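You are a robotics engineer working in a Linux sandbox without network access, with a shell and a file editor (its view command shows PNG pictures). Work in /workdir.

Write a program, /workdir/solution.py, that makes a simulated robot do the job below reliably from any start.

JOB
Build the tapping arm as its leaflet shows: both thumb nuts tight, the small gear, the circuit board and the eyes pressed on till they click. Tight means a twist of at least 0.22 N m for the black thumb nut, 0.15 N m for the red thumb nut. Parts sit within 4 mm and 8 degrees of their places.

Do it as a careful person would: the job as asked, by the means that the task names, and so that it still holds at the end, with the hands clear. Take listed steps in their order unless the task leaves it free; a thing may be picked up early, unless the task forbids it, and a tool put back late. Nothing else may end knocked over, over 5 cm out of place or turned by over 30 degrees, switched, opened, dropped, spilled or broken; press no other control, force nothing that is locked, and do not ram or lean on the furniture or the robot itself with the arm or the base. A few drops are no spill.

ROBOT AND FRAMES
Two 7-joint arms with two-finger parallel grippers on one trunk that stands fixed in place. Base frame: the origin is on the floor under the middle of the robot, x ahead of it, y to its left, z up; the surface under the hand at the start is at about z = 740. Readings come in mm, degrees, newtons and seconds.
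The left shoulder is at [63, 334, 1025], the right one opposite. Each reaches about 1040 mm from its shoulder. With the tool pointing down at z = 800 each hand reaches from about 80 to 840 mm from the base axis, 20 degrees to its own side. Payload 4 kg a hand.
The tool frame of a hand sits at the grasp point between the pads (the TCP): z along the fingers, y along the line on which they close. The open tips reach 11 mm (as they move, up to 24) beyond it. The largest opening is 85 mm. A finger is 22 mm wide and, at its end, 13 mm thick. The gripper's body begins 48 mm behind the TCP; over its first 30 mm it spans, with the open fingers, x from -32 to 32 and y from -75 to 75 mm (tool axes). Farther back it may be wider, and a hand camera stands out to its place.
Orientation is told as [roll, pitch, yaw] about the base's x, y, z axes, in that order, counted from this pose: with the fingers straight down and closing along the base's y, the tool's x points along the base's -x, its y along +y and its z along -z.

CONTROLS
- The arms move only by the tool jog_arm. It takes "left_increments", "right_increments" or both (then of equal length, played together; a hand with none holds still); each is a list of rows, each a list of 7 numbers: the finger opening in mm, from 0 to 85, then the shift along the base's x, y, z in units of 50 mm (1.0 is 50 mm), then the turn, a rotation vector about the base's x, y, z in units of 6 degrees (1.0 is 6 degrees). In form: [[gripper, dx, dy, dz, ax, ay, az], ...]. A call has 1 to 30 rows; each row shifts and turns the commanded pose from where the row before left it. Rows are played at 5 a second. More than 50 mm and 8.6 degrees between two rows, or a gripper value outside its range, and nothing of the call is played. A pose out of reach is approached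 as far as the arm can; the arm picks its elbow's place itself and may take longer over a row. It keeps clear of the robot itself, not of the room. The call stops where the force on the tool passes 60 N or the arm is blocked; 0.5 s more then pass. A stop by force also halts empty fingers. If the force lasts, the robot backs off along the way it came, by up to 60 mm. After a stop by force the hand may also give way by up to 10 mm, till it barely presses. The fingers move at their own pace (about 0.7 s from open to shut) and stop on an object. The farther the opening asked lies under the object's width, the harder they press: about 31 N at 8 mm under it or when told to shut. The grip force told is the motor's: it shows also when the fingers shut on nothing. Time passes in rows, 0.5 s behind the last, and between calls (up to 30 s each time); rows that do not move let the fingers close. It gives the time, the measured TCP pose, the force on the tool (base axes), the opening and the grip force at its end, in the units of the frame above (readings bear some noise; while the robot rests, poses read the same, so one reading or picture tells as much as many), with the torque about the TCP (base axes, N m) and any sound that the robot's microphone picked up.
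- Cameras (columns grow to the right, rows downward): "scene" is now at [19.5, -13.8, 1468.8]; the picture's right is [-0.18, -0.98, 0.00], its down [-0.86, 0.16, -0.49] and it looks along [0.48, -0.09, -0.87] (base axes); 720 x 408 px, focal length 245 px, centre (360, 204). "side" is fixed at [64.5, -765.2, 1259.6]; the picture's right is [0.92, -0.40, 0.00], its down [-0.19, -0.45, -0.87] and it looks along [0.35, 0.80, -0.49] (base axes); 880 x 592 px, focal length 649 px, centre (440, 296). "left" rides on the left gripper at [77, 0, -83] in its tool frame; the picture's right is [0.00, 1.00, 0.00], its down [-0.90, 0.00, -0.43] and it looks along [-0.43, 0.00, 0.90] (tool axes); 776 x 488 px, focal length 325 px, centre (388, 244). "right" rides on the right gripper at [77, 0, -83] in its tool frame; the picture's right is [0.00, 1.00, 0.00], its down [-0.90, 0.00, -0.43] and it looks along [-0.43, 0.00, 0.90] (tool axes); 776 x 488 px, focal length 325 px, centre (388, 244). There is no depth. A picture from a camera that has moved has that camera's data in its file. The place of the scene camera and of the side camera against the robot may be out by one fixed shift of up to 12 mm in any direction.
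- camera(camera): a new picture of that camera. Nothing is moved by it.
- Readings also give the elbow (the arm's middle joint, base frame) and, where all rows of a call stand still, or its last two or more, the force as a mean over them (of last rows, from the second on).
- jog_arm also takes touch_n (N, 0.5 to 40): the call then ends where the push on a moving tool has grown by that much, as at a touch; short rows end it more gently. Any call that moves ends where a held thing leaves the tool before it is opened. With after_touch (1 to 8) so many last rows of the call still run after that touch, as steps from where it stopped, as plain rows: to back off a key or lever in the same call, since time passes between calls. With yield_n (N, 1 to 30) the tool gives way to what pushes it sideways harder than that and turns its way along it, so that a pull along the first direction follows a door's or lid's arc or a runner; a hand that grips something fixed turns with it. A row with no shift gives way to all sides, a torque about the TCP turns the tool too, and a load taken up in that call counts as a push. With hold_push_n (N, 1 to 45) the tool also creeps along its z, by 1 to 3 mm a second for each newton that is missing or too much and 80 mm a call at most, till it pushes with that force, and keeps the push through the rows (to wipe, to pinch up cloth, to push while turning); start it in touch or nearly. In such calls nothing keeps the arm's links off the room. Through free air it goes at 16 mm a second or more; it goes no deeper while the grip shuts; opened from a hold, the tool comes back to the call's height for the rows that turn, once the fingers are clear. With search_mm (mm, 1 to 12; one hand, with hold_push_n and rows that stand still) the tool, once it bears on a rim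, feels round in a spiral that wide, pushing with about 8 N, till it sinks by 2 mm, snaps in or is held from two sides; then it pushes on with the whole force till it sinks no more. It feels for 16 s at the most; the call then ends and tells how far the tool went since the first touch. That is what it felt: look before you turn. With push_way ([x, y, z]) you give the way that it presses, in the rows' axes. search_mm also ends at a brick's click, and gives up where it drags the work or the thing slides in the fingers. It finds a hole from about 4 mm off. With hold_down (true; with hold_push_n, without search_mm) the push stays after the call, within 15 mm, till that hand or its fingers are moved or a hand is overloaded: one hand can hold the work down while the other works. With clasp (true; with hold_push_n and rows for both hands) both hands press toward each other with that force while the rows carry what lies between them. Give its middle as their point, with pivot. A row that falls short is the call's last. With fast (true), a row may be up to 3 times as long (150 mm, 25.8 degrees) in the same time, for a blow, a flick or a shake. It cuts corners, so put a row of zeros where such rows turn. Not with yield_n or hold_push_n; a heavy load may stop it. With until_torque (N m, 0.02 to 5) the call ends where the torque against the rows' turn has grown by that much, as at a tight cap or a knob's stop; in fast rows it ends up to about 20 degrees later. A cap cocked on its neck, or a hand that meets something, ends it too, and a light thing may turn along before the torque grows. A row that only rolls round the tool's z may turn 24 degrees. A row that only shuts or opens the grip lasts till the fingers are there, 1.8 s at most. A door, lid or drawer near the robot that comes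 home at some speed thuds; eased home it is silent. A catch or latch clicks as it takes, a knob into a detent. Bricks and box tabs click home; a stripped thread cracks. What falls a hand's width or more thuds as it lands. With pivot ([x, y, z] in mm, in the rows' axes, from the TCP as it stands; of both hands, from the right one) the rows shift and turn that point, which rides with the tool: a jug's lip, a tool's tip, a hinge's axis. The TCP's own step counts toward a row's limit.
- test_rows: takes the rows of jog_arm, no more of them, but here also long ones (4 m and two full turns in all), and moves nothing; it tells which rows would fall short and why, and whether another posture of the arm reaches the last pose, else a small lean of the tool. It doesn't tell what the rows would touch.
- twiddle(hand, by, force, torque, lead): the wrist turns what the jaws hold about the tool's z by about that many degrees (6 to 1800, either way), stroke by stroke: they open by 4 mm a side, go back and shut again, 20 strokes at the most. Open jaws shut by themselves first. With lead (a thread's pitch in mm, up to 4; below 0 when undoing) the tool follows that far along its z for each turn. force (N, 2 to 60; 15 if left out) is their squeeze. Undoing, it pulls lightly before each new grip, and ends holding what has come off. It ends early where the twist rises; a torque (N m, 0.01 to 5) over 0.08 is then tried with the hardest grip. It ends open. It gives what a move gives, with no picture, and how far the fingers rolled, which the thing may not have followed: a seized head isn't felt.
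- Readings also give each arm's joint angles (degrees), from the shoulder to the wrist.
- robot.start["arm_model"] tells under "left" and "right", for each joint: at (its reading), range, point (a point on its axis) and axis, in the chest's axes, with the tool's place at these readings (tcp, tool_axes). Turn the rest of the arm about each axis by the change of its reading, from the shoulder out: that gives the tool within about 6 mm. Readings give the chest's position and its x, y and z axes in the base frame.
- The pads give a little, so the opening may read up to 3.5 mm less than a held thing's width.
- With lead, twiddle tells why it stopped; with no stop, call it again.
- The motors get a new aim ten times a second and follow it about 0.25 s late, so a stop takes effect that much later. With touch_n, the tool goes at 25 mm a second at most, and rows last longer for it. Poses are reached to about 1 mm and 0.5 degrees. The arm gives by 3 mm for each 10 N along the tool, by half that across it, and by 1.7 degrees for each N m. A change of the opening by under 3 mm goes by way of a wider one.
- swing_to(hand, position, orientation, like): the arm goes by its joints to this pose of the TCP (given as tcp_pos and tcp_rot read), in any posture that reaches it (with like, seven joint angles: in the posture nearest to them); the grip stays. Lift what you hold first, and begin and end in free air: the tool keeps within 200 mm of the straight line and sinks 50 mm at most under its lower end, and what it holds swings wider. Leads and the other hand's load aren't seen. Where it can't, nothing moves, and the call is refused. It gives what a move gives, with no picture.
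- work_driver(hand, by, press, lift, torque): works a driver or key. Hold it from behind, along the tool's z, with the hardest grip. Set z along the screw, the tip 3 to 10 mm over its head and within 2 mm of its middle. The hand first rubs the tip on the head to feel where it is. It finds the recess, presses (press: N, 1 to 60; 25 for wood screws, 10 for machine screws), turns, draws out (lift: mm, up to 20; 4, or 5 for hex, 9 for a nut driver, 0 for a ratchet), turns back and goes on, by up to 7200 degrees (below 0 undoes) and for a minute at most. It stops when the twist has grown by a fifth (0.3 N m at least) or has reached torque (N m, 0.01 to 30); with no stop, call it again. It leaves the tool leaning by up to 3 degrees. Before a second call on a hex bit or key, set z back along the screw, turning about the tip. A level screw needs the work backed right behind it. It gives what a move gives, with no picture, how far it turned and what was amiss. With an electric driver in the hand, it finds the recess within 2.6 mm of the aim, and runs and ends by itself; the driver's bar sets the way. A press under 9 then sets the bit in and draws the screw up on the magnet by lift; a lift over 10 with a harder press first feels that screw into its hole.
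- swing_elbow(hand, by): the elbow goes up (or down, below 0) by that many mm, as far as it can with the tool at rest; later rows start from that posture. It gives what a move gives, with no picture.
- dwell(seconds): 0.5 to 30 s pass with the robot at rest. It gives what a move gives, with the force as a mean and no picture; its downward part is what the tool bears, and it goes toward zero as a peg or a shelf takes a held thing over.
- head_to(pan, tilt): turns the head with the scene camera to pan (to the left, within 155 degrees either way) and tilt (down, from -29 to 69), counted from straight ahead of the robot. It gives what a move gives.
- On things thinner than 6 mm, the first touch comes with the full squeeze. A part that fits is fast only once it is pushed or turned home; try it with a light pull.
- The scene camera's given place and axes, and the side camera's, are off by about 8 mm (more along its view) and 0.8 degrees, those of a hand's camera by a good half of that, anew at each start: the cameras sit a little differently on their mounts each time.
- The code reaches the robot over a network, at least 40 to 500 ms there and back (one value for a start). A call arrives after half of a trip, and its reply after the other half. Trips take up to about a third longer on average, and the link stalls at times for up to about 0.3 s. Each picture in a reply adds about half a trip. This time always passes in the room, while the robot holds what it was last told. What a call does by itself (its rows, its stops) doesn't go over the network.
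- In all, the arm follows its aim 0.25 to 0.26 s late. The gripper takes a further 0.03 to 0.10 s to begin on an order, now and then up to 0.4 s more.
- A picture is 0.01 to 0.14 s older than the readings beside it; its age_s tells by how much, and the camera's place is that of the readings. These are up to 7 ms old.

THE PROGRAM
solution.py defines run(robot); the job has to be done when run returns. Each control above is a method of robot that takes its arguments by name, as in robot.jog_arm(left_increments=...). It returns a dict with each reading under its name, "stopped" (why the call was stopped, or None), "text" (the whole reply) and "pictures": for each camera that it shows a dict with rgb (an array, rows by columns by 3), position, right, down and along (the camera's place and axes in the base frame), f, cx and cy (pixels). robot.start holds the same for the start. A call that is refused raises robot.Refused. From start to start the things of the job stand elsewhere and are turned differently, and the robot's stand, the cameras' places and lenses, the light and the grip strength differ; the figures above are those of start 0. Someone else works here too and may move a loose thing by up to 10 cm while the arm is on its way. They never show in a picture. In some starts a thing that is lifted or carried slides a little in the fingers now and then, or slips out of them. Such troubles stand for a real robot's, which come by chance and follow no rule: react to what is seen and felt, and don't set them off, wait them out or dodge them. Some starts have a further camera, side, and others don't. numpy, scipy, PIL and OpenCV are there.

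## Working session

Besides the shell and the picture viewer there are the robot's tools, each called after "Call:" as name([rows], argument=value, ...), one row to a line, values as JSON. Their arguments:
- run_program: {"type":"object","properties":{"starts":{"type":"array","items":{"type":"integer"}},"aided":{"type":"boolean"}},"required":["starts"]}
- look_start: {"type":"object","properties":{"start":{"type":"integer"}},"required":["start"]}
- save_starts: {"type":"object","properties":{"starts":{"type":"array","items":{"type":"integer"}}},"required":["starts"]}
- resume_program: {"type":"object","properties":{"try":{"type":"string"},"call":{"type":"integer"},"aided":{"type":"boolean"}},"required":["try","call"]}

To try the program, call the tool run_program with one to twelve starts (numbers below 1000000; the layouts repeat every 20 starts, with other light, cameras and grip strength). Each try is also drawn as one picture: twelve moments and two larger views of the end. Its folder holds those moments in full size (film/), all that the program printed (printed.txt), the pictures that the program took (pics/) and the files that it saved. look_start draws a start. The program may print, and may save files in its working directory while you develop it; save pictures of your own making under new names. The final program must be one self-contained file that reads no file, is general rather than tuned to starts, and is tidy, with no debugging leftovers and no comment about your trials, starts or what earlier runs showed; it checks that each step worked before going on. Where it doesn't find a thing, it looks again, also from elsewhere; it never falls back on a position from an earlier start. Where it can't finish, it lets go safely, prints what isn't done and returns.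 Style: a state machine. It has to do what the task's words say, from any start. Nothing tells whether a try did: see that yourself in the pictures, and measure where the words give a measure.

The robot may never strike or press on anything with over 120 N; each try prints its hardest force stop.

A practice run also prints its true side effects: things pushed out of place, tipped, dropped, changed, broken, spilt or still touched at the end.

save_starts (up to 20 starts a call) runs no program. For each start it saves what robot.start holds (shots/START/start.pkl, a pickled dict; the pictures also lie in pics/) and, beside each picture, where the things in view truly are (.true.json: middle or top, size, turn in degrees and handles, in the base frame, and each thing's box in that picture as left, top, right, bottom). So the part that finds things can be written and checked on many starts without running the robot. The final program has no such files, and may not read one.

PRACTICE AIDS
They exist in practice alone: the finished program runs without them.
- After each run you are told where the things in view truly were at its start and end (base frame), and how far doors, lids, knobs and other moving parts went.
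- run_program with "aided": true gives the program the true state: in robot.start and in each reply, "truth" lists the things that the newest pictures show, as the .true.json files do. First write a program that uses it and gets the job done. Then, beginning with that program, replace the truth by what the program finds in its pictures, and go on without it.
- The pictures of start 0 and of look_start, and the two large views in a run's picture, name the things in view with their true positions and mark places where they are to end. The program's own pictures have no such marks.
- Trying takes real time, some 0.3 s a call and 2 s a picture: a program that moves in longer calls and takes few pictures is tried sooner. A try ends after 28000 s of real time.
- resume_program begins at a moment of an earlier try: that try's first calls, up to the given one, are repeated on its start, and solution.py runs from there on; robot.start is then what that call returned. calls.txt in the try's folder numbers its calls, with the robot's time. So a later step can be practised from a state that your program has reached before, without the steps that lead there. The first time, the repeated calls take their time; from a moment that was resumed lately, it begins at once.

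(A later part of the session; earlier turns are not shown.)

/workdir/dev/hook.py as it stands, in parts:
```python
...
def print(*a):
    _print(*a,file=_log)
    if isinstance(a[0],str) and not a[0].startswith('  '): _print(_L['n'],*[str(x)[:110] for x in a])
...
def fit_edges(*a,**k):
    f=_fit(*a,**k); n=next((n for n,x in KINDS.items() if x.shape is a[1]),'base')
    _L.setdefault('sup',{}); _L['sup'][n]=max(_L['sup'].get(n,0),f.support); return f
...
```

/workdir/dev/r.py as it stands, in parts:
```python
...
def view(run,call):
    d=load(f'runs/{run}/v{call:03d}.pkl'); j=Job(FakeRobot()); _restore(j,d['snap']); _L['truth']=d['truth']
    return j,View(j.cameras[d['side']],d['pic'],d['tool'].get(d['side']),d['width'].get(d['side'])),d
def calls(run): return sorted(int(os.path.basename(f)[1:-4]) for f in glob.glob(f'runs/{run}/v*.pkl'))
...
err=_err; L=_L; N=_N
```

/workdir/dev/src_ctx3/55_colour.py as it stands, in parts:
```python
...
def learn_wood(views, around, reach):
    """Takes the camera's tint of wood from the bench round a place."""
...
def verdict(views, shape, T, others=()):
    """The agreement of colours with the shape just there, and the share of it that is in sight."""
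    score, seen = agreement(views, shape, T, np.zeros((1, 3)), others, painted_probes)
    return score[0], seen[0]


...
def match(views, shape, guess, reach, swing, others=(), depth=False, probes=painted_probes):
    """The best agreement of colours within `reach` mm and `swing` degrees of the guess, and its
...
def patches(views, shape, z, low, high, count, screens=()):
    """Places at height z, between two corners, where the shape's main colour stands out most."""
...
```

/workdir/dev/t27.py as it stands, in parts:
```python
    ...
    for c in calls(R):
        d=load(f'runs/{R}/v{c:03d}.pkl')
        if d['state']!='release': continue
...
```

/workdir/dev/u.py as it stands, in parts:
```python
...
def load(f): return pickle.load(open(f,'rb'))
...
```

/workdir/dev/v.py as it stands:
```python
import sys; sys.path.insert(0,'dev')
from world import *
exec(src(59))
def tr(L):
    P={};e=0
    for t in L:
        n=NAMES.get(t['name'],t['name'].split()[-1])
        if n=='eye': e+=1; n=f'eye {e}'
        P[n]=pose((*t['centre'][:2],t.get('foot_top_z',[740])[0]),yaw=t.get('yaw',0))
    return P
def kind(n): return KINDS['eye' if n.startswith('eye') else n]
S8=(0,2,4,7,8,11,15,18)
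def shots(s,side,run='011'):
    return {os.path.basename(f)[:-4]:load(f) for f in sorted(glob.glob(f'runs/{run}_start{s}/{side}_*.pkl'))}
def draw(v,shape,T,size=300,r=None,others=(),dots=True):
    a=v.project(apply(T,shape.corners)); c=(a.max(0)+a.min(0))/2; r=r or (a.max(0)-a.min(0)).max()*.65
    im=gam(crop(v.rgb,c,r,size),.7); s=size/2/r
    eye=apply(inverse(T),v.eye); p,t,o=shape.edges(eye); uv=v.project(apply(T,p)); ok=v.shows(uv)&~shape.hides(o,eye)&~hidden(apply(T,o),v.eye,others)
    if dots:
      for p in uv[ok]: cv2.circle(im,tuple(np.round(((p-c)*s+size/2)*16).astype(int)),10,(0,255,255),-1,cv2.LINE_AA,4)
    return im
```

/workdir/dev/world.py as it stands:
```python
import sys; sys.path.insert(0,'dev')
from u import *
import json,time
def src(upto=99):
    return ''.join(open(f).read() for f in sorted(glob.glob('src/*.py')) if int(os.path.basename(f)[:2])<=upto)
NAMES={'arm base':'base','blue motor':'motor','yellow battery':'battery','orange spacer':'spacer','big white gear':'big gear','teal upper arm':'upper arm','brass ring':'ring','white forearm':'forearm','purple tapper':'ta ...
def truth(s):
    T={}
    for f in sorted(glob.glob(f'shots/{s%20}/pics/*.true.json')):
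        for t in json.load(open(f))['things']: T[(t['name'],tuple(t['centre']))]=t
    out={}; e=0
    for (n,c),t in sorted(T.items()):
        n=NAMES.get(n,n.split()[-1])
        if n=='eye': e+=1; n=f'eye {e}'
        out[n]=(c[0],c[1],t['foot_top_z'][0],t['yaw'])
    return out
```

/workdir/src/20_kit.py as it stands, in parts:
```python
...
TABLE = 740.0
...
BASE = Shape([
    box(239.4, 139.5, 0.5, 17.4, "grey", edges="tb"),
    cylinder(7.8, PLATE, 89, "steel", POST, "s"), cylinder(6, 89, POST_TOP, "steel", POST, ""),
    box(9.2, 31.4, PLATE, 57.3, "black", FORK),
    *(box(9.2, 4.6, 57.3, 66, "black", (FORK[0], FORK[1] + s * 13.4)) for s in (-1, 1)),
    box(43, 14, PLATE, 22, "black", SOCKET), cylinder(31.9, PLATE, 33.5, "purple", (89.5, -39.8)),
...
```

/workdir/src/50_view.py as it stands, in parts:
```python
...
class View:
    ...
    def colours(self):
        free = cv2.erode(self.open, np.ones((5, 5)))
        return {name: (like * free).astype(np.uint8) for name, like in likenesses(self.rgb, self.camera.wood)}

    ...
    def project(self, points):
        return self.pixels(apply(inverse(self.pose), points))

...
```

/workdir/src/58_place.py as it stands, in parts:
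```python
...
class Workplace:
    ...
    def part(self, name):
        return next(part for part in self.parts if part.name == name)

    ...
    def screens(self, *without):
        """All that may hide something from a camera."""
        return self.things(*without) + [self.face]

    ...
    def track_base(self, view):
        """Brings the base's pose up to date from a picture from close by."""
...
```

Call:
run_program(starts=[0,4,5,6,8,15,9,12,14,19], aided=true)

```text
start 0: the program ran to its end; ended at 382 s after 212 calls; force stops 0; side effects: none; picture: runs/018_start0/film.png
truly, at the start (base frame, mm): arm base middle [318.0, 41.0, 786.0], turned -90.0 degrees; blue motor middle [435.0, 98.0, 759.0], turned 27.0 degrees; yellow battery middle [401.0, 212.0, 749.0], turned -44.0 degrees; orange spacer middle [343.0, 232.0, 754.0], turned -46.0 degrees; big white gear middle [277.0, 256.0, 745.0], turned -91.0 degrees; teal upper arm middle [596.0, -256.0, 759.0], turned -3.0 degrees; brass ring middle [433.0, 274.0, 744.0], turned -157.0 degrees; white forearm middle [368.0, -178.0, 750.0], turned -69.0 degrees; purple tapper middle [355.0, -290.0, 790.0], turned -90.0 degrees; small red gear middle [363.0, 343.0, 746.0], turned 51.0 degrees; green circuit board middle [487.0, 336.0, 746.0], turned -126.0 degrees; black thumb nut middle [273.0, -295.0, 747.0], turned 57.0 degrees; red thumb nut middle [294.0, -383.0, 746.0], turned 86.0 degrees; googly eye middle [446.0, -149.0, 747.0], turned 105.0 degrees; googly eye middle [271.0, -119.0, 747.0], turned -23.0 degrees; lid middle [450.0, 620.0, 908.0], turned -95.0 degrees
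truly, at the end (base frame, mm): arm base middle [318.0, 41.0, 786.0], turned -90.0 degrees; blue motor middle [435.0, 98.0, 759.0], turned 27.0 degrees; yellow battery middle [302.0, 68.0, 771.0], turned -13.0 degrees; orange spacer middle [343.0, 232.0, 754.0], turned -46.0 degrees; big white gear middle [277.0, 256.0, 745.0], turned -91.0 degrees; teal upper arm middle [596.0, -256.0, 759.0], turned -3.0 degrees; brass ring middle [433.0, 274.0, 744.0], turned -157.0 degrees; white forearm middle [368.0, -178.0, 750.0], turned -69.0 degrees; purple tapper middle [355.0, -290.0, 790.0], turned -90.0 degrees; small red gear middle [363.0, 343.0, 746.0], turned 51.0 degrees; green circuit board middle [487.0, 336.0, 746.0], turned -126.0 degrees; black thumb nut middle [273.0, -295.0, 747.0], turned 57.0 degrees; red thumb nut middle [294.0, -383.0, 746.0], turned 86.0 degrees; googly eye middle [446.0, -149.0, 747.0], turned 105.0 degrees; googly eye middle [271.0, -119.0, 747.0], turned -23.0 degrees; lid middle [450.0, 620.0, 908.0], turned -95.0 degrees
89 align: the battery has slid in the jaws
93 carry: stopped in row 10 (left hand): the held thing left the tool; the commanded pose is now the measured one
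209 search: the battery is not to be found
212 Not done: battery, motor, board, small gear, spacer, big gear, upper arm, ring, black nut, forearm, tapper, re

start 4: the program ran to its end; ended at 1042 s after 389 calls; force stops 0; side effects: none; picture: runs/018_start4/film.png
truly, at the start (base frame, mm): arm base middle [505.0, -10.0, 786.0], turned -90.0 degrees; blue motor middle [610.0, 45.0, 759.0], turned -151.0 degrees; yellow battery middle [572.0, 327.0, 749.0], turned -98.0 degrees; orange spacer middle [482.0, 164.0, 754.0], turned 1.0 degrees; big white gear middle [493.0, 269.0, 745.0], turned -175.0 degrees; teal upper arm middle [392.0, 64.0, 759.0], turned 96.0 degrees; brass ring middle [714.0, 290.0, 744.0], turned -23.0 degrees; white forearm middle [539.0, -232.0, 750.0], turned 58.0 degrees; purple tapper middle [505.0, -340.0, 790.0], turned -90.0 degrees; small red gear middle [541.0, 163.0, 746.0], turned -66.0 degrees; green circuit board middle [424.0, 302.0, 746.0], turned 96.0 degrees; black thumb nut middle [448.0, -212.0, 747.0], turned 98.0 degrees; red thumb nut middle [401.0, -331.0, 746.0], turned 86.0 degrees; googly eye middle [416.0, -406.0, 747.0], turned 105.0 degrees; googly eye middle [570.0, -377.0, 747.0], turned -6.0 degrees; lid middle [600.0, 570.0, 908.0], turned -95.0 degrees
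truly, at the end (base frame, mm): arm base middle [505.0, -9.0, 786.0], turned -90.0 degrees; blue motor middle [488.0, 55.0, 777.0], turned -90.0 degrees; yellow battery middle [465.0, -22.0, 767.0], turned -90.0 degrees; orange spacer middle [525.0, 56.0, 772.0], turned 0.0 degrees; big white gear middle [524.0, 56.0, 792.0], turned -174.0 degrees; teal upper arm middle [525.0, 1.0, 816.0], turned -90.0 degrees; brass ring middle [525.0, 56.0, 815.0], turned -24.0 degrees; white forearm middle [495.0, -77.0, 821.0], turned -143.0 degrees; purple tapper middle [466.0, -99.0, 804.0], turned -84.0 degrees; small red gear middle [488.0, 55.0, 793.0], turned -67.0 degrees; green circuit board middle [552.0, -89.0, 764.0], turned 90.0 degrees; black thumb nut middle [525.0, 56.0, 827.0], turned 60.0 degrees; red thumb nut middle [525.0, -54.0, 831.0], turned 79.0 degrees; googly eye middle [479.0, -68.0, 832.0], turned 113.0 degrees; googly eye middle [499.0, -95.0, 832.0], turned 32.0 degrees; lid middle [600.0, 570.0, 908.0], turned -95.0 degrees
389 The tapping arm is built.

start 5: the program ran to its end; ended at 507 s after 259 calls; force stops 0; side effects: none; picture: runs/018_start5/film.png
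truly, at the start (base frame, mm): arm base middle [355.0, 40.0, 786.0], turned -90.0 degrees; blue motor middle [354.0, 293.0, 759.0], turned 103.0 degrees; yellow battery middle [237.0, 56.0, 749.0], turned -92.0 degrees; orange spacer middle [463.0, 64.0, 754.0], turned 126.0 degrees; big white gear middle [497.0, 377.0, 745.0], turned -99.0 degrees; teal upper arm middle [440.0, -328.0, 759.0], turned -69.0 degrees; brass ring middle [414.0, 224.0, 744.0], turned -26.0 degrees; white forearm middle [320.0, -201.0, 750.0], turned -5.0 degrees; purple tapper middle [355.0, -290.0, 790.0], turned -90.0 degrees; small red gear middle [267.0, 254.0, 746.0], turned -11.0 degrees; green circuit board middle [340.0, 217.0, 746.0], turned 14.0 degrees; black thumb nut middle [230.0, -23.0, 747.0], turned -56.0 degrees; red thumb nut middle [303.0, -349.0, 746.0], turned 116.0 degrees; googly eye middle [591.0, -264.0, 747.0], turned 34.0 degrees; googly eye middle [402.0, -147.0, 747.0], turned -32.0 degrees; leaflet middle [592.0, 40.0, 873.0], turned -90.0 degrees
truly, at the end (base frame, mm): arm base middle [355.0, 40.0, 786.0], turned -90.0 degrees; blue motor middle [338.0, 105.0, 777.0], turned 90.0 degrees; yellow battery middle [315.0, 29.0, 767.0], turned -90.0 degrees; orange spacer middle [463.0, 64.0, 754.0], turned 126.0 degrees; big white gear middle [497.0, 377.0, 745.0], turned -99.0 degrees; teal upper arm middle [440.0, -328.0, 759.0], turned -69.0 degrees; brass ring middle [414.0, 224.0, 744.0], turned -26.0 degrees; white forearm middle [320.0, -201.0, 750.0], turned -5.0 degrees; purple tapper middle [355.0, -290.0, 790.0], turned -90.0 degrees; small red gear middle [267.0, 254.0, 746.0], turned -11.0 degrees; green circuit board middle [396.0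, -21.0, 768.0], turned 12.0 degrees; black thumb nut middle [230.0, -23.0, 747.0], turned -56.0 degrees; red thumb nut middle [303.0, -349.0, 746.0], turned 116.0 degrees; googly eye middle [591.0, -264.0, 747.0], turned 34.0 degrees; googly eye middle [402.0, -147.0, 747.0], turned -32.0 degrees; lid middle [450.0, 620.0, 908.0], turned -95.0 degrees
136 find_base: the base is not where it was
140 carry: stopped in row 30 (left hand): the held thing left the tool; the commanded pose is now the measured one
256 search: the board is not to be found
259 Not done: board, small gear, spacer, big gear, upper arm, ring, black nut, forearm, tapper, red nut, eye, eye

start 6: the program ran to its end; ended at 2506 s after 1275 calls; force stops 0; side effects: none; picture: runs/018_start6/film.png
truly, at the start (base frame, mm): arm base middle [440.0, 9.0, 786.0], turned -81.0 degrees; blue motor middle [662.0, 283.0, 759.0], turned -72.0 degrees; yellow battery middle [450.0, 300.0, 749.0], turned 152.0 degrees; orange spacer middle [307.0, 230.0, 754.0], turned 169.0 degrees; big white gear middle [307.0, 159.0, 745.0], turned 102.0 degrees; teal upper arm middle [512.0, -351.0, 759.0], turned 18.0 degrees; brass ring middle [464.0, 193.0, 744.0], turned -131.0 degrees; white forearm middle [456.0, -209.0, 750.0], turned -79.0 degrees; purple tapper middle [405.0, -340.0, 790.0], turned -90.0 degrees; small red gear middle [377.0, 212.0, 746.0], turned -100.0 degrees; green circuit board middle [376.0, 294.0, 746.0], turned 75.0 degrees; black thumb nut middle [377.0, -229.0, 747.0], turned 32.0 degrees; red thumb nut middle [386.0, -445.0, 746.0], turned -149.0 degrees; googly eye middle [304.0, -155.0, 747.0], turned 49.0 degrees; googly eye middle [314.0, -327.0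, 747.0], turned -98.0 degrees; leaflet middle [642.0, -10.0, 873.0], turned -90.0 degrees
truly, at the end (base frame, mm): arm base middle [436.0, 9.0, 786.0], turned -81.0 degrees; blue motor middle [409.0, 70.0, 777.0], turned -81.0 degrees; yellow battery middle [398.0, -9.0, 767.0], turned 99.0 degrees; orange spacer middle [446.0, 76.0, 772.0], turned -168.0 degrees; big white gear middle [446.0, 77.0, 792.0], turned 111.0 degrees; teal upper arm middle [454.0, 22.0, 816.0], turned -81.0 degrees; brass ring middle [446.0, 76.0, 815.0], turned -135.0 degrees; white forearm middle [435.0, -57.0, 819.0], turned -138.0 degrees; purple tapper middle [407.0, -83.0, 803.0], turned -104.0 degrees; small red gear middle [409.0, 70.0, 793.0], turned -107.0 degrees; green circuit board middle [496.0, -63.0, 764.0], turned 99.0 degrees; black thumb nut middle [446.0, 76.0, 827.0], turned 6.0 degrees; red thumb nut middle [386.0, -445.0, 746.0], turned -149.0 degrees; googly eye middle [304.0, -155.0, 747.0], turned 49.0 degrees; googly eye middle [314.0, -327.0, 747.0], turned -98.0 degrees; lid middle [500.0, 570.0, 908.0], turned -95.0 degrees
342 confirm: the tapper has not stayed at its seat
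426 take: the jaws did not close on the tapper
436 take: the jaws did not close on the tapper
446 approach: a part is not where it was
538 approach: a part is not where it was
640 approach: a part is not where it was
738 approach: a part is not where it was
822 approach: a part is not where it was
920 approach: a part is not where it was
1014 approach: a part is not where it was
1112 approach: a part is not where it was
1166 approach: a part is not where it was
1272 approach: a part is not where it was
1275 Not done: tapper, red nut, eye, eye

start 8: the program ran to its end; ended at 1126 s after 421 calls; force stops 0; side effects: none; picture: runs/018_start8/film.png
truly, at the start (base frame, mm): arm base middle [418.0, -67.0, 786.0], turned -91.0 degrees; blue motor middle [289.0, 22.0, 759.0], turned -14.0 degrees; yellow battery middle [539.0, 196.0, 749.0], turned 40.0 degrees; orange spacer middle [469.0, 106.0, 754.0], turned 168.0 degrees; big white gear middle [404.0, 213.0, 745.0], turned 29.0 degrees; teal upper arm middle [614.0, -387.0, 759.0], turned -10.0 degrees; brass ring middle [300.0, 144.0, 744.0], turned -179.0 degrees; white forearm middle [461.0, -357.0, 750.0], turned -83.0 degrees; purple tapper middle [405.0, -440.0, 790.0], turned -90.0 degrees; small red gear middle [541.0, 251.0, 746.0], turned 88.0 degrees; green circuit board middle [564.0, 130.0, 746.0], turned 7.0 degrees; black thumb nut middle [388.0, -546.0, 747.0], turned 134.0 degrees; red thumb nut middle [367.0, -285.0, 746.0], turned -42.0 degrees; googly eye middle [388.0, -363.0, 747.0], turned 7.0 degrees; googly eye middle [338.0, -226.0, 747.0], turned 105.0 degrees; leaflet middle [624.0, -116.0, 873.0], turned -92.0 degrees
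truly, at the end (base frame, mm): arm base middle [419.0, -67.0, 786.0], turned -91.0 degrees; blue motor middle [403.0, -2.0, 777.0], turned -91.0 degrees; yellow battery middle [379.0, -78.0, 767.0], turned 89.0 degrees; orange spacer middle [439.0, -3.0, 772.0], turned 169.0 degrees; big white gear middle [440.0, -2.0, 792.0], turned 74.0 degrees; teal upper arm middle [439.0, -56.0, 816.0], turned -91.0 degrees; brass ring middle [440.0, -2.0, 815.0], turned 179.0 degrees; white forearm middle [408.0, -134.0, 821.0], turned -143.0 degrees; purple tapper middle [379.0, -156.0, 804.0], turned -84.0 degrees; small red gear middle [403.0, -2.0, 793.0], turned 33.0 degrees; green circuit board middle [465.0, -147.0, 764.0], turned -91.0 degrees; black thumb nut middle [439.0, -2.0, 827.0], turned 113.0 degrees; red thumb nut middle [438.0, -111.0, 831.0], turned -57.0 degrees; googly eye middle [413.0, -152.0, 832.0], turned 44.0 degrees; googly eye middle [392.0, -125.0, 832.0], turned 97.0 degrees; magnifying glass middle [370.0, 770.0, 829.0], turned -86.0 degrees
421 The tapping arm is built.

start 15: the program ran to its end; ended at 1319 s after 561 calls; force stops 0; side effects: none; picture: runs/018_start15/film.png
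truly, at the start (base frame, mm): arm base middle [677.0, -16.0, 786.0], turned -103.0 degrees; blue motor middle [662.0, 170.0, 759.0], turned 24.0 degrees; yellow battery middle [847.0, 273.0, 749.0], turned -109.0 degrees; orange spacer middle [594.0, 340.0, 754.0], turned -6.0 degrees; big white gear middle [767.0, 168.0, 745.0], turned -113.0 degrees; teal upper arm middle [873.0, -292.0, 759.0], turned -159.0 degrees; brass ring middle [704.0, 258.0, 744.0], turned -143.0 degrees; white forearm middle [678.0, -250.0, 750.0], turned -92.0 degrees; purple tapper middle [705.0, -340.0, 790.0], turned -90.0 degrees; small red gear middle [806.0, 58.0, 746.0], turned -31.0 degrees; green circuit board middle [623.0, 281.0, 746.0], turned 2.0 degrees; black thumb nut middle [645.0, -364.0, 747.0], turned 107.0 degrees; red thumb nut middle [749.0, -344.0, 746.0], turned -19.0 degrees; googly eye middle [730.0, -434.0, 747.0], turned 125.0 degrees; googly eye middle [693.0, -456.0, 747.0], turned -1.0 degrees
truly, at the end (base frame, mm): arm base middle [677.0, -16.0, 786.0], turned -103.0 degrees; blue motor middle [676.0, 51.0, 777.0], turned 77.0 degrees; yellow battery middle [636.0, -19.0, 767.0], turned -103.0 degrees; orange spacer middle [711.0, 43.0, 772.0], turned -66.0 degrees; big white gear middle [712.0, 43.0, 792.0], turned -113.0 degrees; teal upper arm middle [699.0, -11.0, 816.0], turned -104.0 degrees; brass ring middle [712.0, 42.0, 815.0], turned -142.0 degrees; white forearm middle [652.0, -78.0, 821.0], turned -158.0 degrees; purple tapper middle [617.0, -92.0, 804.0], turned -93.0 degrees; small red gear middle [676.0, 51.0, 793.0], turned -24.0 degrees; green circuit board middle [705.0, -104.0, 764.0], turned 77.0 degrees; black thumb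 nut middle [712.0, 43.0, 827.0], turned 33.0 degrees; red thumb nut middle [686.0, -64.0, 831.0], turned -25.0 degrees; googly eye middle [638.0, -65.0, 832.0], turned 131.0 degrees; googly eye middle [651.0, -97.0, 832.0], turned -127.0 degrees
246 find_base: the base is not where it was
256 find_base: the base is not where it was
266 find_base: the base is not where it was
280 lower: the upper arm stopped 13.1 mm short
291 lower: the upper arm stopped 10.7 mm short
316 find_base: the base is not where it was
326 find_base: the base is not where it was
336 find_base: the base is not where it was
346 find_base: the base is not where it was
448 approach: a part is not where it was
561 The tapping arm is built.

start 9: the program ran to its end; ended at 41 s after 13 calls; force stops 0; side effects: none; picture: runs/018_start9/film.png
truly, at the start (base frame, mm): arm base middle [497.0, 57.0, 786.0], turned -90.0 degrees; blue motor middle [599.0, 344.0, 759.0], turned -148.0 degrees; yellow battery middle [346.0, 122.0, 749.0], turned -111.0 degrees; orange spacer middle [384.0, 216.0, 754.0], turned 29.0 degrees; big white gear middle [522.0, 260.0, 745.0], turned 11.0 degrees; teal upper arm middle [646.0, -291.0, 759.0], turned 99.0 degrees; brass ring middle [355.0, 362.0, 744.0], turned -72.0 degrees; white forearm middle [375.0, -177.0, 750.0], turned 81.0 degrees; purple tapper middle [455.0, -290.0, 790.0], turned -90.0 degrees; small red gear middle [415.0, 278.0, 746.0], turned 164.0 degrees; green circuit board middle [334.0, 277.0, 746.0], turned 53.0 degrees; black thumb nut middle [469.0, -397.0, 747.0], turned -42.0 degrees; red thumb nut middle [480.0, -219.0, 746.0], turned -5.0 degrees; googly eye middle [550.0, -293.0, 747.0], turned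 41.0 degrees; googly eye middle [521.0, -137.0, 747.0], turned 139.0 degrees; lid middle [550.0, 620.0, 908.0], turned -95.0 degrees
truly, at the end (base frame, mm): arm base middle [497.0, 57.0, 786.0], turned -90.0 degrees; blue motor middle [599.0, 344.0, 759.0], turned -148.0 degrees; yellow battery middle [346.0, 122.0, 749.0], turned -111.0 degrees; orange spacer middle [384.0, 216.0, 754.0], turned 29.0 degrees; big white gear middle [522.0, 260.0, 745.0], turned 11.0 degrees; teal upper arm middle [646.0, -291.0, 759.0], turned 99.0 degrees; brass ring middle [355.0, 362.0, 744.0], turned -72.0 degrees; white forearm middle [375.0, -177.0, 750.0], turned 81.0 degrees; purple tapper middle [455.0, -290.0, 790.0], turned -90.0 degrees; small red gear middle [415.0, 278.0, 746.0], turned 164.0 degrees; green circuit board middle [334.0, 277.0, 746.0], turned 53.0 degrees; black thumb nut middle [469.0, -397.0, 747.0], turned -42.0 degrees; red thumb nut middle [480.0, -219.0, 746.0], turned -5.0 degrees; googly eye middle [550.0, -293.0, 747.0], turned 41.0 degrees; googly eye middle [521.0, -137.0, 747.0], turned 139.0 degrees; lid middle [550.0, 620.0, 908.0], turned -95.0 degrees
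13 overview: the base, the bench or the leaflet is not to be seen
13 Not done: battery, motor, board, small gear, spacer, big gear, upper arm, ring, black nut, forearm, tapper, re

start 12: the program ran to its end; ended at 478 s after 256 calls; force stops 0; side effects: none; picture: runs/018_start12/film.png
truly, at the start (base frame, mm): arm base middle [485.0, -66.0, 786.0], turned -77.0 degrees; blue motor middle [504.0, 247.0, 759.0], turned 29.0 degrees; yellow battery middle [341.0, 176.0, 749.0], turned 59.0 degrees; orange spacer middle [352.0, 277.0, 754.0], turned 162.0 degrees; big white gear middle [535.0, 148.0, 745.0], turned -60.0 degrees; teal upper arm middle [623.0, -391.0, 759.0], turned 14.0 degrees; brass ring middle [398.0, 253.0, 744.0], turned -177.0 degrees; white forearm middle [447.0, -266.0, 750.0], turned -91.0 degrees; purple tapper middle [455.0, -390.0, 790.0], turned -90.0 degrees; small red gear middle [339.0, 14.0, 746.0], turned 8.0 degrees; green circuit board middle [422.0, 174.0, 746.0], turned -104.0 degrees; black thumb nut middle [401.0, -417.0, 747.0], turned -93.0 degrees; red thumb nut middle [542.0, -485.0, 746.0], turned -55.0 degrees; googly eye middle [360.0, -266.0, 747.0], turned -7.0 degrees; googly eye middle [352.0, -45.0, 747.0], turned -60.0 degrees; lid middle [550.0, 520.0, 908.0], turned -95.0 degrees
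truly, at the end (base frame, mm): arm base middle [485.0, -66.0, 786.0], turned -77.0 degrees; blue motor middle [454.0, -6.0, 777.0], turned 103.0 degrees; yellow battery middle [449.0, -86.0, 767.0], turned 103.0 degrees; orange spacer middle [352.0, 277.0, 754.0], turned 162.0 degrees; big white gear middle [535.0, 148.0, 745.0], turned -60.0 degrees; teal upper arm middle [623.0, -391.0, 759.0], turned 14.0 degrees; brass ring middle [398.0, 253.0, 744.0], turned -177.0 degrees; white forearm middle [447.0, -266.0, 750.0], turned -91.0 degrees; purple tapper middle [455.0, -390.0, 790.0], turned -90.0 degrees; small red gear middle [339.0, 14.0, 746.0], turned 8.0 degrees; green circuit board middle [548.0, -133.0, 766.0], turned -76.0 degrees; black thumb nut middle [401.0, -417.0, 747.0], turned -93.0 degrees; red thumb nut middle [542.0, -485.0, 746.0], turned -55.0 degrees; googly eye middle [360.0, -266.0, 747.0], turned -7.0 degrees; googly eye middle [352.0, -45.0, 747.0], turned -60.0 degrees; lid middle [550.0, 520.0, 908.0], turned -95.0 degrees
88 carry: stopped in row 3 (left hand): the held thing left the tool; the commanded pose is now the measured one
146 carry: stopped in row 17 (left hand): the held thing left the tool; the commanded pose is now the measured one
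253 search: the board is not to be found
256 Not done: board, small gear, spacer, big gear, upper arm, ring, black nut, forearm, tapper, red nut, eye, eye

start 14: the program ran to its end; ended at 1133 s after 409 calls; force stops 0; side effects: none; picture: runs/018_start14/film.png
truly, at the start (base frame, mm): arm base middle [455.0, 40.0, 786.0], turned -90.0 degrees; blue motor middle [549.0, 202.0, 759.0], turned -89.0 degrees; yellow battery middle [385.0, 322.0, 749.0], turned -15.0 degrees; orange spacer middle [716.0, 336.0, 754.0], turned 120.0 degrees; big white gear middle [435.0, 225.0, 745.0], turned 60.0 degrees; teal upper arm middle [636.0, -217.0, 759.0], turned 170.0 degrees; brass ring middle [465.0, 313.0, 744.0], turned 141.0 degrees; white forearm middle [482.0, -202.0, 750.0], turned -90.0 degrees; purple tapper middle [455.0, -290.0, 790.0], turned -90.0 degrees; small red gear middle [650.0, 333.0, 746.0], turned -15.0 degrees; green circuit board middle [331.0, 210.0, 746.0], turned 126.0 degrees; black thumb nut middle [393.0, -226.0, 747.0], turned -80.0 degrees; red thumb nut middle [421.0, -130.0, 746.0], turned -42.0 degrees; googly eye middle [380.0, -359.0, 747.0], turned 55.0 degrees; googly eye middle [364.0, -167.0, 747.0], turned -111.0 degrees; lid middle [550.0, 620.0, 908.0], turned -95.0 degrees
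truly, at the end (base frame, mm): arm base middle [455.0, 39.0, 786.0], turned -90.0 degrees; blue motor middle [438.0, 104.0, 777.0], turned -90.0 degrees; yellow battery middle [414.0, 26.0, 767.0], turned -90.0 degrees; orange spacer middle [475.0, 104.0, 772.0], turned -1.0 degrees; big white gear middle [475.0, 104.0, 792.0], turned 96.0 degrees; teal upper arm middle [475.0, 49.0, 816.0], turned -91.0 degrees; brass ring middle [474.0, 104.0, 815.0], turned 141.0 degrees; white forearm middle [445.0, -28.0, 821.0], turned -144.0 degrees; purple tapper middle [415.0, -50.0, 804.0], turned -85.0 degrees; small red gear middle [438.0, 104.0, 793.0], turned 39.0 degrees; green circuit board middle [502.0, -41.0, 764.0], turned 89.0 degrees; black thumb nut middle [475.0, 104.0, 827.0], turned -94.0 degrees; red thumb nut middle [474.0, -6.0, 831.0], turned -54.0 degrees; googly eye middle [428.0, -19.0, 832.0], turned 61.0 degrees; googly eye middle [448.0, -46.0, 832.0], turned -89.0 degrees; lid middle [550.0, 620.0, 908.0], turned -95.0 degrees
234 approach: a part is not where it was
409 The tapping arm is built.

start 19: the program ran to its end; ended at 1212 s after 427 calls; force stops 0; side effects: none; picture: runs/018_start19/film.png
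truly, at the start (base frame, mm): arm base middle [454.0, -43.0, 786.0], turned -86.0 degrees; blue motor middle [439.0, 250.0, 759.0], turned 15.0 degrees; yellow battery middle [507.0, 189.0, 749.0], turned 126.0 degrees; orange spacer middle [348.0, 13.0, 754.0], turned -95.0 degrees; big white gear middle [603.0, 210.0, 745.0], turned 174.0 degrees; teal upper arm middle [594.0, -385.0, 759.0], turned -137.0 degrees; brass ring middle [400.0, 164.0, 744.0], turned 64.0 degrees; white forearm middle [430.0, -297.0, 750.0], turned 13.0 degrees; purple tapper middle [455.0, -390.0, 790.0], turned -90.0 degrees; small red gear middle [517.0, 256.0, 746.0], turned -123.0 degrees; green circuit board middle [449.0, 144.0, 746.0], turned -89.0 degrees; black thumb nut middle [381.0, -221.0, 747.0], turned 140.0 degrees; red thumb nut middle [459.0, -230.0, 746.0], turned -2.0 degrees; googly eye middle [560.0, -260.0, 747.0], turned -101.0 degrees; googly eye middle [325.0, -267.0, 747.0], turned -40.0 degrees; leaflet middle [689.0, -61.0, 873.0], turned -91.0 degrees
truly, at the end (base frame, mm): arm base middle [454.0, -43.0, 786.0], turned -86.0 degrees; blue motor middle [431.0, 21.0, 777.0], turned 95.0 degrees; yellow battery middle [414.0, -59.0, 767.0], turned 94.0 degrees; orange spacer middle [469.0, 23.0, 772.0], turned -91.0 degrees; big white gear middle [469.0, 23.0, 792.0], turned 167.0 degrees; teal upper arm middle [473.0, -32.0, 816.0], turned -86.0 degrees; brass ring middle [469.0, 24.0, 815.0], turned 72.0 degrees; white forearm middle [448.0, -111.0, 821.0], turned -139.0 degrees; purple tapper middle [420.0, -135.0, 804.0], turned -92.0 degrees; small red gear middle [431.0, 21.0, 793.0], turned -151.0 degrees; green circuit board middle [507.0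, -120.0, 764.0], turned -86.0 degrees; black thumb nut middle [469.0, 23.0, 827.0], turned 121.0 degrees; red thumb nut middle [477.0, -87.0, 831.0], turned -7.0 degrees; googly eye middle [432.0, -103.0, 832.0], turned -151.0 degrees; googly eye middle [454.0, -129.0, 832.0], turned -45.0 degrees; lid middle [550.0, 520.0, 908.0], turned -95.0 degrees
192 take: the jaws did not close on the big gear
199 approach: a part is not where it was
427 The tapping arm is built.
```

```bash
cd /workdir && for s in 0 5 12; do echo "--- $s"; grep -v "TOUCH\|SEARCHED" runs/018_start$s/log.txt | cut -c1-170 | head -34; done; grep -c "swing_to" runs/018_start*/log.txt; grep -h "test_rows" runs/018_start*/log.txt | cut -c1-300
```

```text
--- 0
6 overview   
7 survey scene[0. 0. 0.] left[-2.4  5.5 -2.6] right[ 1.7  0.6 -1. ] base:[0.4 0.1 0.2] y0.1 missing [] bas=0.51 bat=0.61 mot=0.57 boa=0.57 sma=0.49 spa=0.51 big=0.75 upp=
74 choose == battery left 2.1 w48 lean 0  
74 approach battery:[-0.6 -0.2  0.5] y0.2 bat=0.41 
81 take w48.1  
88 align battery:[-0.7 -0.  -5.5] y-0.2 t3/1 base:[ 0.6 -0.1  0.2] y-0.0 bat=0.33 bas=0.44 
align: the battery has slid in the jaws
89 recover   
90 take_back   
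    > 93 jog_arm stopped in row 10 (left hand): the held thing left the tool; the commanded pose is now the measured one thud
carry: stopped in row 10 (left hand): the held thing left the tool; the commanded pose is now the measured one
93 recover   
95 choose   
    > 162 swing_to  [-45.9, 5.2, 11.0, 90.9, -0.9, 84.1, 136.9] [-55.0, 1.2, -55.3, 90.4, 1.1, 88.9, 109.7]
    > 185 swing_to  [-34.4, 0.6, -34.1, 90.7, 0.2, 89.1, 110.2] [-108.2, 44.2, -109.4, 89.3, 42.7, 104.0, 84.6]
    > 197 swing_to  [-61.7, 5.8, -6.5, 90.2, 0.5, 84.2, 134.9] [-17.3, -0.3, -16.9, 91.4, -0.1, 88.8, 110.4]
95 search  bat=0.23 [27s]
search: the battery is not to be found
209 give_up   
209 withdraw   
Not done: battery, motor, board, small gear, spacer, big gear, upper arm, ring, black nut, forearm, tapper, red nut, eye, eye
212 report   
  END clock 381.7 calls 212 cpu 86.646825445 MB 324
--- 5
6 overview   
7 survey scene[0. 0. 0.] left[ 5.4 -2.   2.4] right[-3.3 -1.6 -5.3] base:[0.8 0.5 0.2] y0.0 missing [] bas=0.54 bat=0.62 mot=0.53 boa=0.56 sma=0.62 spa=0.71 big=0.74 upp=
75 choose == battery left 1.0 w48 lean 0  
75 approach battery:[1.2 0.2 0.5] y-0.6 bat=0.44 
82 take w48.2  
89 align battery:[0.9 0.1 0.1] y-0.2 t2/0 base:[ 0.1 -0.   0.3] y-0.0 bat=0.64 bas=0.33 
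94 lower gap 0.2 F[-0.8  0.1  0.9]  
95 verify battery:[ 0.1 -0.5 -0.3] y0.0 t2/2 bat=0.52 bas=0.34 
98 confirm battery:[ 0.  -0.6  0.5] y-0.7 base:[ 0.5 -0.   0.3] y0.1 bas=0.41 bat=0.57 
99 choose == motor left 1.4 w40 lean 0  
99 approach motor:[-0.2  0.   0.5] y0.6 mot=0.51 
103 take w40.2  
110 align motor:[ 0.2 -0.3  0.3] y0.1 base:[0.9 0.3 0.2] y-0.0 mot=0.43 bas=0.43 
113 lower gap -0.2 F[ 0.6 -0.2  0. ]  
114 verify motor:[-0.9 -0.4 -0.6] y0.1 mot=0.29 bas=0.44 
117 confirm motor:[ 0.1 -0.7  0.5] y-0.0 base:[ 0.1 -0.2  0.3] y-0.0 bas=0.43 mot=0.52 
118 choose == board left 1.2 w26 lean 0  
118 approach board:[ 0.9 -0.1  0. ] y0.3 boa=0.49 
122 take w25.7  
129 align board:[ 0.3 -0.4 -0.5] y-0.4 base:[ 0.1 -0.2  0.3] y-0.0 boa=0.65 bas=0.35 
130 find_base  bas=0.51 
find_base: the base is not where it was
136 recover   
    > 140 jog_arm stopped in row 30 (left hand): the held thing left the tool; the commanded pose is now the measured one 
carry: stopped in row 30 (left hand): the held thing left the tool; the commanded pose is now the measured one
140 recover   
142 choose   
    > 198 swing_to  [25.3, -1.4, 25.0, 92.3, 0.6, 89.0, 109.9] [-35.3, 5.2, 22.9, 91.3, -2.1, 84.2, 138.2]
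    > 213 swing_to  [-16.3, 5.8, 44.8, 92.1, -4.3, 83.7, 141.4] [-50.4, 1.0, -50.0, 90.5, 0.5, 88.8, 110.6]
    > 244 swing_to  [-52.4, 5.7, 3.6, 90.4, -0.4, 84.0, 136.2] [-21.6, -0.1, -21.2, 91.2, 0.0, 88.9, 110.5]
142 search   [10s]
search: the board is not to be found
256 give_up   
256 withdraw   
--- 12
6 overview   
7 survey scene[0. 0. 0.] left[ 0.8  5.6 -4.5] right[-3.5 -5.9 -2.2] base:[ 0.1 -0.2  0.2] y-0.2 missing [] bas=0.55 bat=0.67 mot=0.46 boa=0.68 sma=0.75 spa=0.56 big=0.86 
74 choose == battery left 0.9 w48 lean 0  
74 approach battery:[-0.  -0.3  0.5] y0.3 bat=0.44 
81 take w48.1  
    > 88 jog_arm stopped in row 3 (left hand): the held thing left the tool; the commanded pose is now the measured one 
carry: stopped in row 3 (left hand): the held thing left the tool; the commanded pose is now the measured one
88 recover   
90 choose   
90 search  bat=0.51 
94 choose == battery left 0.9 w48 lean 0  
94 approach battery:[-0.  -0.4  0.5] y-0.4 bat=0.38 
98 take w48.0  
105 align battery:[-0.7 -0.7 -0.5] y-0.0 base:[ 0.2 -0.3  0.2] y-0.3 bat=0.42 bas=0.39 
107 lower gap 0.1 F[-3.  -0.4  0.5]  
110 verify battery:[-0.4 -0.  -0.6] y0.2 bat=0.42 bas=0.38 
113 confirm battery:[-0.3 -0.1  0.5] y0.2 base:[ 0.1 -0.2  0.2] y-0.3 bas=0.51 bat=0.69 
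114 choose == motor left 1.4 w40 lean 0  
114 approach motor:[0.2 0.2 0.5] y-0.1 mot=0.43 
118 take w39.8  
125 align motor:[-0.9 -0.4  0.1] y-0.5 t0/1 base:[ 0.1 -0.2  0.2] y-0.3 mot=0.52 bas=0.42 
130 lower gap -0.4 F[-0.8 -0.3  0.6]  
131 verify motor:[-1.5 -0.5 -1.2] y-1.1 mot=0.37 bas=0.44 
134 confirm motor:[-0.1 -0.3  0.5] y-0.8 base:[-0.2 -0.5  0.2] y-0.4 bas=0.44 mot=0.43 
135 choose == board left 3.4 w26 lean 8  
135 approach board:[-0.1  0.5  0. ] y0.2 boa=0.74 
139 take w26.2  
    > 146 jog_arm stopped in row 17 (left hand): the held thing left the tool; the commanded pose is now the measured one 
carry: stopped in row 17 (left hand): the held thing left the tool; the commanded pose is now the measured one
146 recover   
148 choose   
    > 230 swing_to  [-55.4, 1.5, -55.9, 90.3, 1.3, 88.9, 109.7] [-84.6, 7.4, -33.0, 89.6, 3.9, 84.1, 130.9]
148 search   [9s]
search: the board is not to be found
runs/018_start0/log.txt:3
runs/018_start12/log.txt:1
runs/018_start14/log.txt:2
runs/018_start15/log.txt:0
runs/018_start19/log.txt:1
runs/018_start4/log.txt:0
runs/018_start5/log.txt:3
runs/018_start6/log.txt:12
runs/018_start8/log.txt:0
runs/018_start9/log.txt:0
    > 156 test_rows left hand would fall short: row 16, 17, 18, 19, 20, 21 (row 16: joint 6, 7 at its end (1 is at the shoulder); short by 4.0 mm and 1.0 degrees; another posture of the arm reaches the last pose) [95.3, 37.7, 54.3, 128.2, -149.4, -12.0, 83.5] [-15.5, 5.6, 45.7, 92.2, -4.4, 83.8, 141
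    > 290 test_rows right hand would fall short: row 14, 15, 16 (row 14: joint 1 at its end (1 is at the shoulder); short by 30.0 mm and 0.0 degrees; another posture of the arm reaches the last pose) [-17.2, 5.7, 43.9, 92.1, -4.1, 83.9, 141.4] [165.0, -42.0, 137.7, 127.6, 57.6, 32.4, 36.8]
    > 267 test_rows right hand would fall short: row 13, 14, 15, 16, 17 (row 13: joint 1 at its end (1 is at the shoulder); short by 7.0 mm and 0.0 degrees; another posture of the arm reaches the last pose) [-5.1, 6.6, 58.2, 92.4, -5.8, 84.2, 143.6] [156.9, -48.7, 124.8, 129.3, 69.2, 41.5, 68.1]
```

```bash
cd /workdir && cat > dev/t29.py <<'E'
exec(open('dev/r.py').read())
ims=[]
for R,c0,name in(('018_start0',93,'battery'),('018_start5',140,'board'),('018_start12',146,'board')):
    c=[c for c in calls(R) if c>c0][0]; j,v,d=view(R,c); t=[t for t in d['truth'] if N.get(t['name'])==name]; print(R,c,t)
    px=v.project(np.array(t[0]['centre'],float)); ims.append(cv2.resize(cv2.getRectSubPix(gam(v.rgb,.7),(200,160),tuple(map(float,px))),None,fx=2.5,fy=2.5,interpolation=cv2.INTER_CUBIC))
Image.fromarray(np.hstack(ims)).save('dev/t.png')
E
python dev/t29.py
```

```text
018_start0 99 [{'name': 'yellow battery', 'centre': [302.0, 68.0, 771.0], 'size': [48.0, 26.0, 19.0], 'yaw': -13.0, 'tilt': 90, 'foot_top_z': [758.0, 784.0]}]
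018_start5 149 [{'name': 'green circuit board', 'centre': [396.0, -21.0, 768.0], 'size': [50.0, 26.0, 12.0], 'yaw': 12.0, 'tilt': 17, 'foot_top_z': [758.0, 777.0]}]
018_start12 155 [{'name': 'green circuit board', 'centre': [548.0, -133.0, 766.0], 'size': [50.0, 26.0, 12.0], 'yaw': -76.0, 'tilt': 0, 'foot_top_z': [759.0, 772.0]}]
```

View /workdir/dev/t.png

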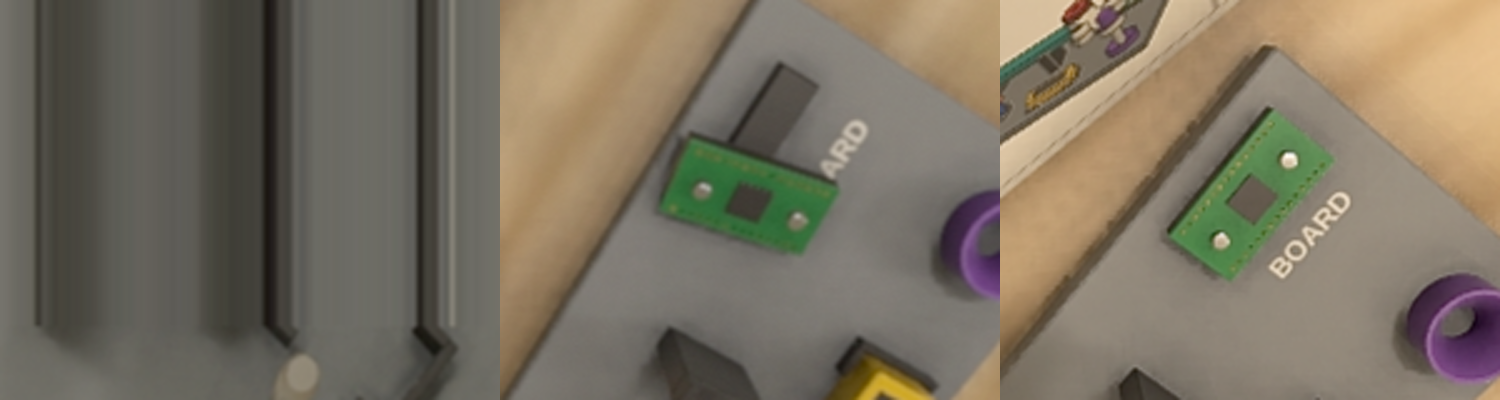

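```bash
cd /workdir && grep -A12 "== tapper" runs/018_start6/log.txt | cut -c1-150| head -16; grep -B1 -A3 "find_base " runs/018_start15/log.txt | cut -c1-150 | head -30; cat > dev/t30.py <<'E'
exec(open('dev/r.py').read())
R='018_start9'; ims=[]
for c in calls(R)[:2]:
    j,v,d=view(R,c); P=j.place; ok=learn_wood([v],(500,0),330); print(ok,v.camera.wood)
    if ok:
        found=[match([v],BASE,T,45,180) for T in patches([v],BASE,TABLE,(150,-500),(950,500),3)]; print([(round(s,2),T[:2,3]) for s,T in found])
        ims.append(np.hstack([v.rgb,np.dstack([v.colours['grey'],v.colours['wood'],v.colours['black']])]))
    else: ims.append(np.hstack([v.rgb,v.rgb]))
Image.fromarray(ims[0]).save('dev/t.png')
R='018_start6'
for c in calls(R):
    d=load(f'runs/{R}/v{c:03d}.pkl')
    if d['state']=='confirm' and c>325:
        j,v,d=view(R,c); P=j.place; part=j.part; b=P.track_base(v)
        f=fit_edges([v],part.shape,part.pose,(1.5,1.5,.2,0,0,3),P.screens(part.pose)); print(c,b,f.support,verdict([v],part.shape,f.pose,P.screens(part.pose)),err('tapper',part.pose))
    if c>345: break
E
python dev/t30.py
```

```text
309 choose == tapper right 2.8 w16 lean 16  
309 approach tapper:[0.1 1.6 0. ] tap=0.40 
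313 take w15.6  
320 align tapper:[-0.4  0.1  0.5] t2/0 base:[0.2 0.9 0.3] y0.1 forearm:[ 0.1  1.5 -0. ] y0.3 t3/4 tap=0.50 bas=0.57 for=0.64 
325 lower gap 69.2 F[-1.2 -0.2 -0.3]  
    > 328 jog_arm TOUCH 
    > 329 jog_arm SEARCHED 
    > 330 jog_arm TOUCH 
325 thread_through gap 2.7 F[ 0.3  0.1 -0.4]  
330 verify tapper:[-1.4 -0.8 -6.3] t3/3 tap=0.32 bas=0.59 for=0.63 
333 confirm tapper:- base:[  60.7 -121.7    0.3] y42.9 bas=0.64 tap=0.21 
confirm: the tapper has not stayed at its seat
342 recover   
--
411 choose == tapper right 4.1 w16 lean 16  
411 approach tapper:[  1.2   0.5 -13. ] t0/3 tap=0.32 
240 align upper arm:[0.4 0.1 0.1] y0.1 base:[ 0.4 -0.2  0.2] y-0.5 upp=0.58 bas=0.62 
241 find_base  bas=0.51 
find_base: the base is not where it was
246 recover   
250 align upper arm:[0.3 0.5 1.1] y0.1 t0/3 base:[ 0.5 -0.   0.2] y-0.3 upp=0.54 bas=0.61 
251 find_base  bas=0.50 
find_base: the base is not where it was
256 recover   
260 align upper arm:[0.2 1.3 3. ] y-0.3 t1/6 base:[ 0.5 -0.   0.2] y-0.3 upp=0.54 bas=0.64 
261 find_base  bas=0.51 
find_base: the base is not where it was
266 recover   
270 align upper arm:[-0.1  0.5  2.8] y0.3 t1/5 base:[ 0.4 -0.3  0.2] y-0.5 upp=0.51 bas=0.59 
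--
310 align upper arm:[-0.1  0.4 -0.6] y0.2 base:[1.  4.1 0.2] y-0.4 upp=0.55 bas=0.56 
311 find_base  bas=0.49 
find_base: the base is not where it was
316 recover   
320 align upper arm:[ 0.4  0.2 -0.3] y0.4 t0/1 base:[0.3 0.4 0.2] y-0.2 upp=0.57 bas=0.65 
321 find_base  bas=0.45 
find_base: the base is not where it was
326 recover   
330 align upper arm:[0.1 0.4 1.1] y0.5 t1/3 base:[0.1 0.4 0.2] y-0.3 upp=0.53 bas=0.65 
331 find_base  bas=0.50 
find_base: the base is not where it was
336 recover   
340 align upper arm:[0.3 0.8 1. ] y0.5 t1/3 base:[0.1 0.1 0.2] y-0.3 upp=0.56 bas=0.65 
341 find_base  bas=0.50 
find_base: the base is not where it was
346 recover   
True [ 0.2 -0.4  4.7]
[(np.float64(0.72), array([485.9,  41.8])), (np.float64(0.49), array([ 649.9, -542.9])), (np.float64(0.19), array([ 418.8, -422.3]))]
True [ 0.2 -0.4  4.7]
[(np.float64(0.74), array([483.3,  46.2])), (np.float64(0.49), array([ 647.8, -544.6])), (np.float64(0.19), array([ 415. , -420.2]))]
334 True 0.20589958615633192 (np.float64(0.528479906689695), np.float64(1.0)) tapper:[-0.1  0.1 -3.6] t0/3
338 False 0.3737301645021047 (np.float64(0.5594344585487361), np.float64(1.0)) tapper:[-0.1  0.1 -3.6] t0/3
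342 False 0.09925116177597267 (np.float64(0.20797699128614924), np.float64(0.9999999999999999)) tapper:[-17.3 -21.   -3.6] t0/3
```

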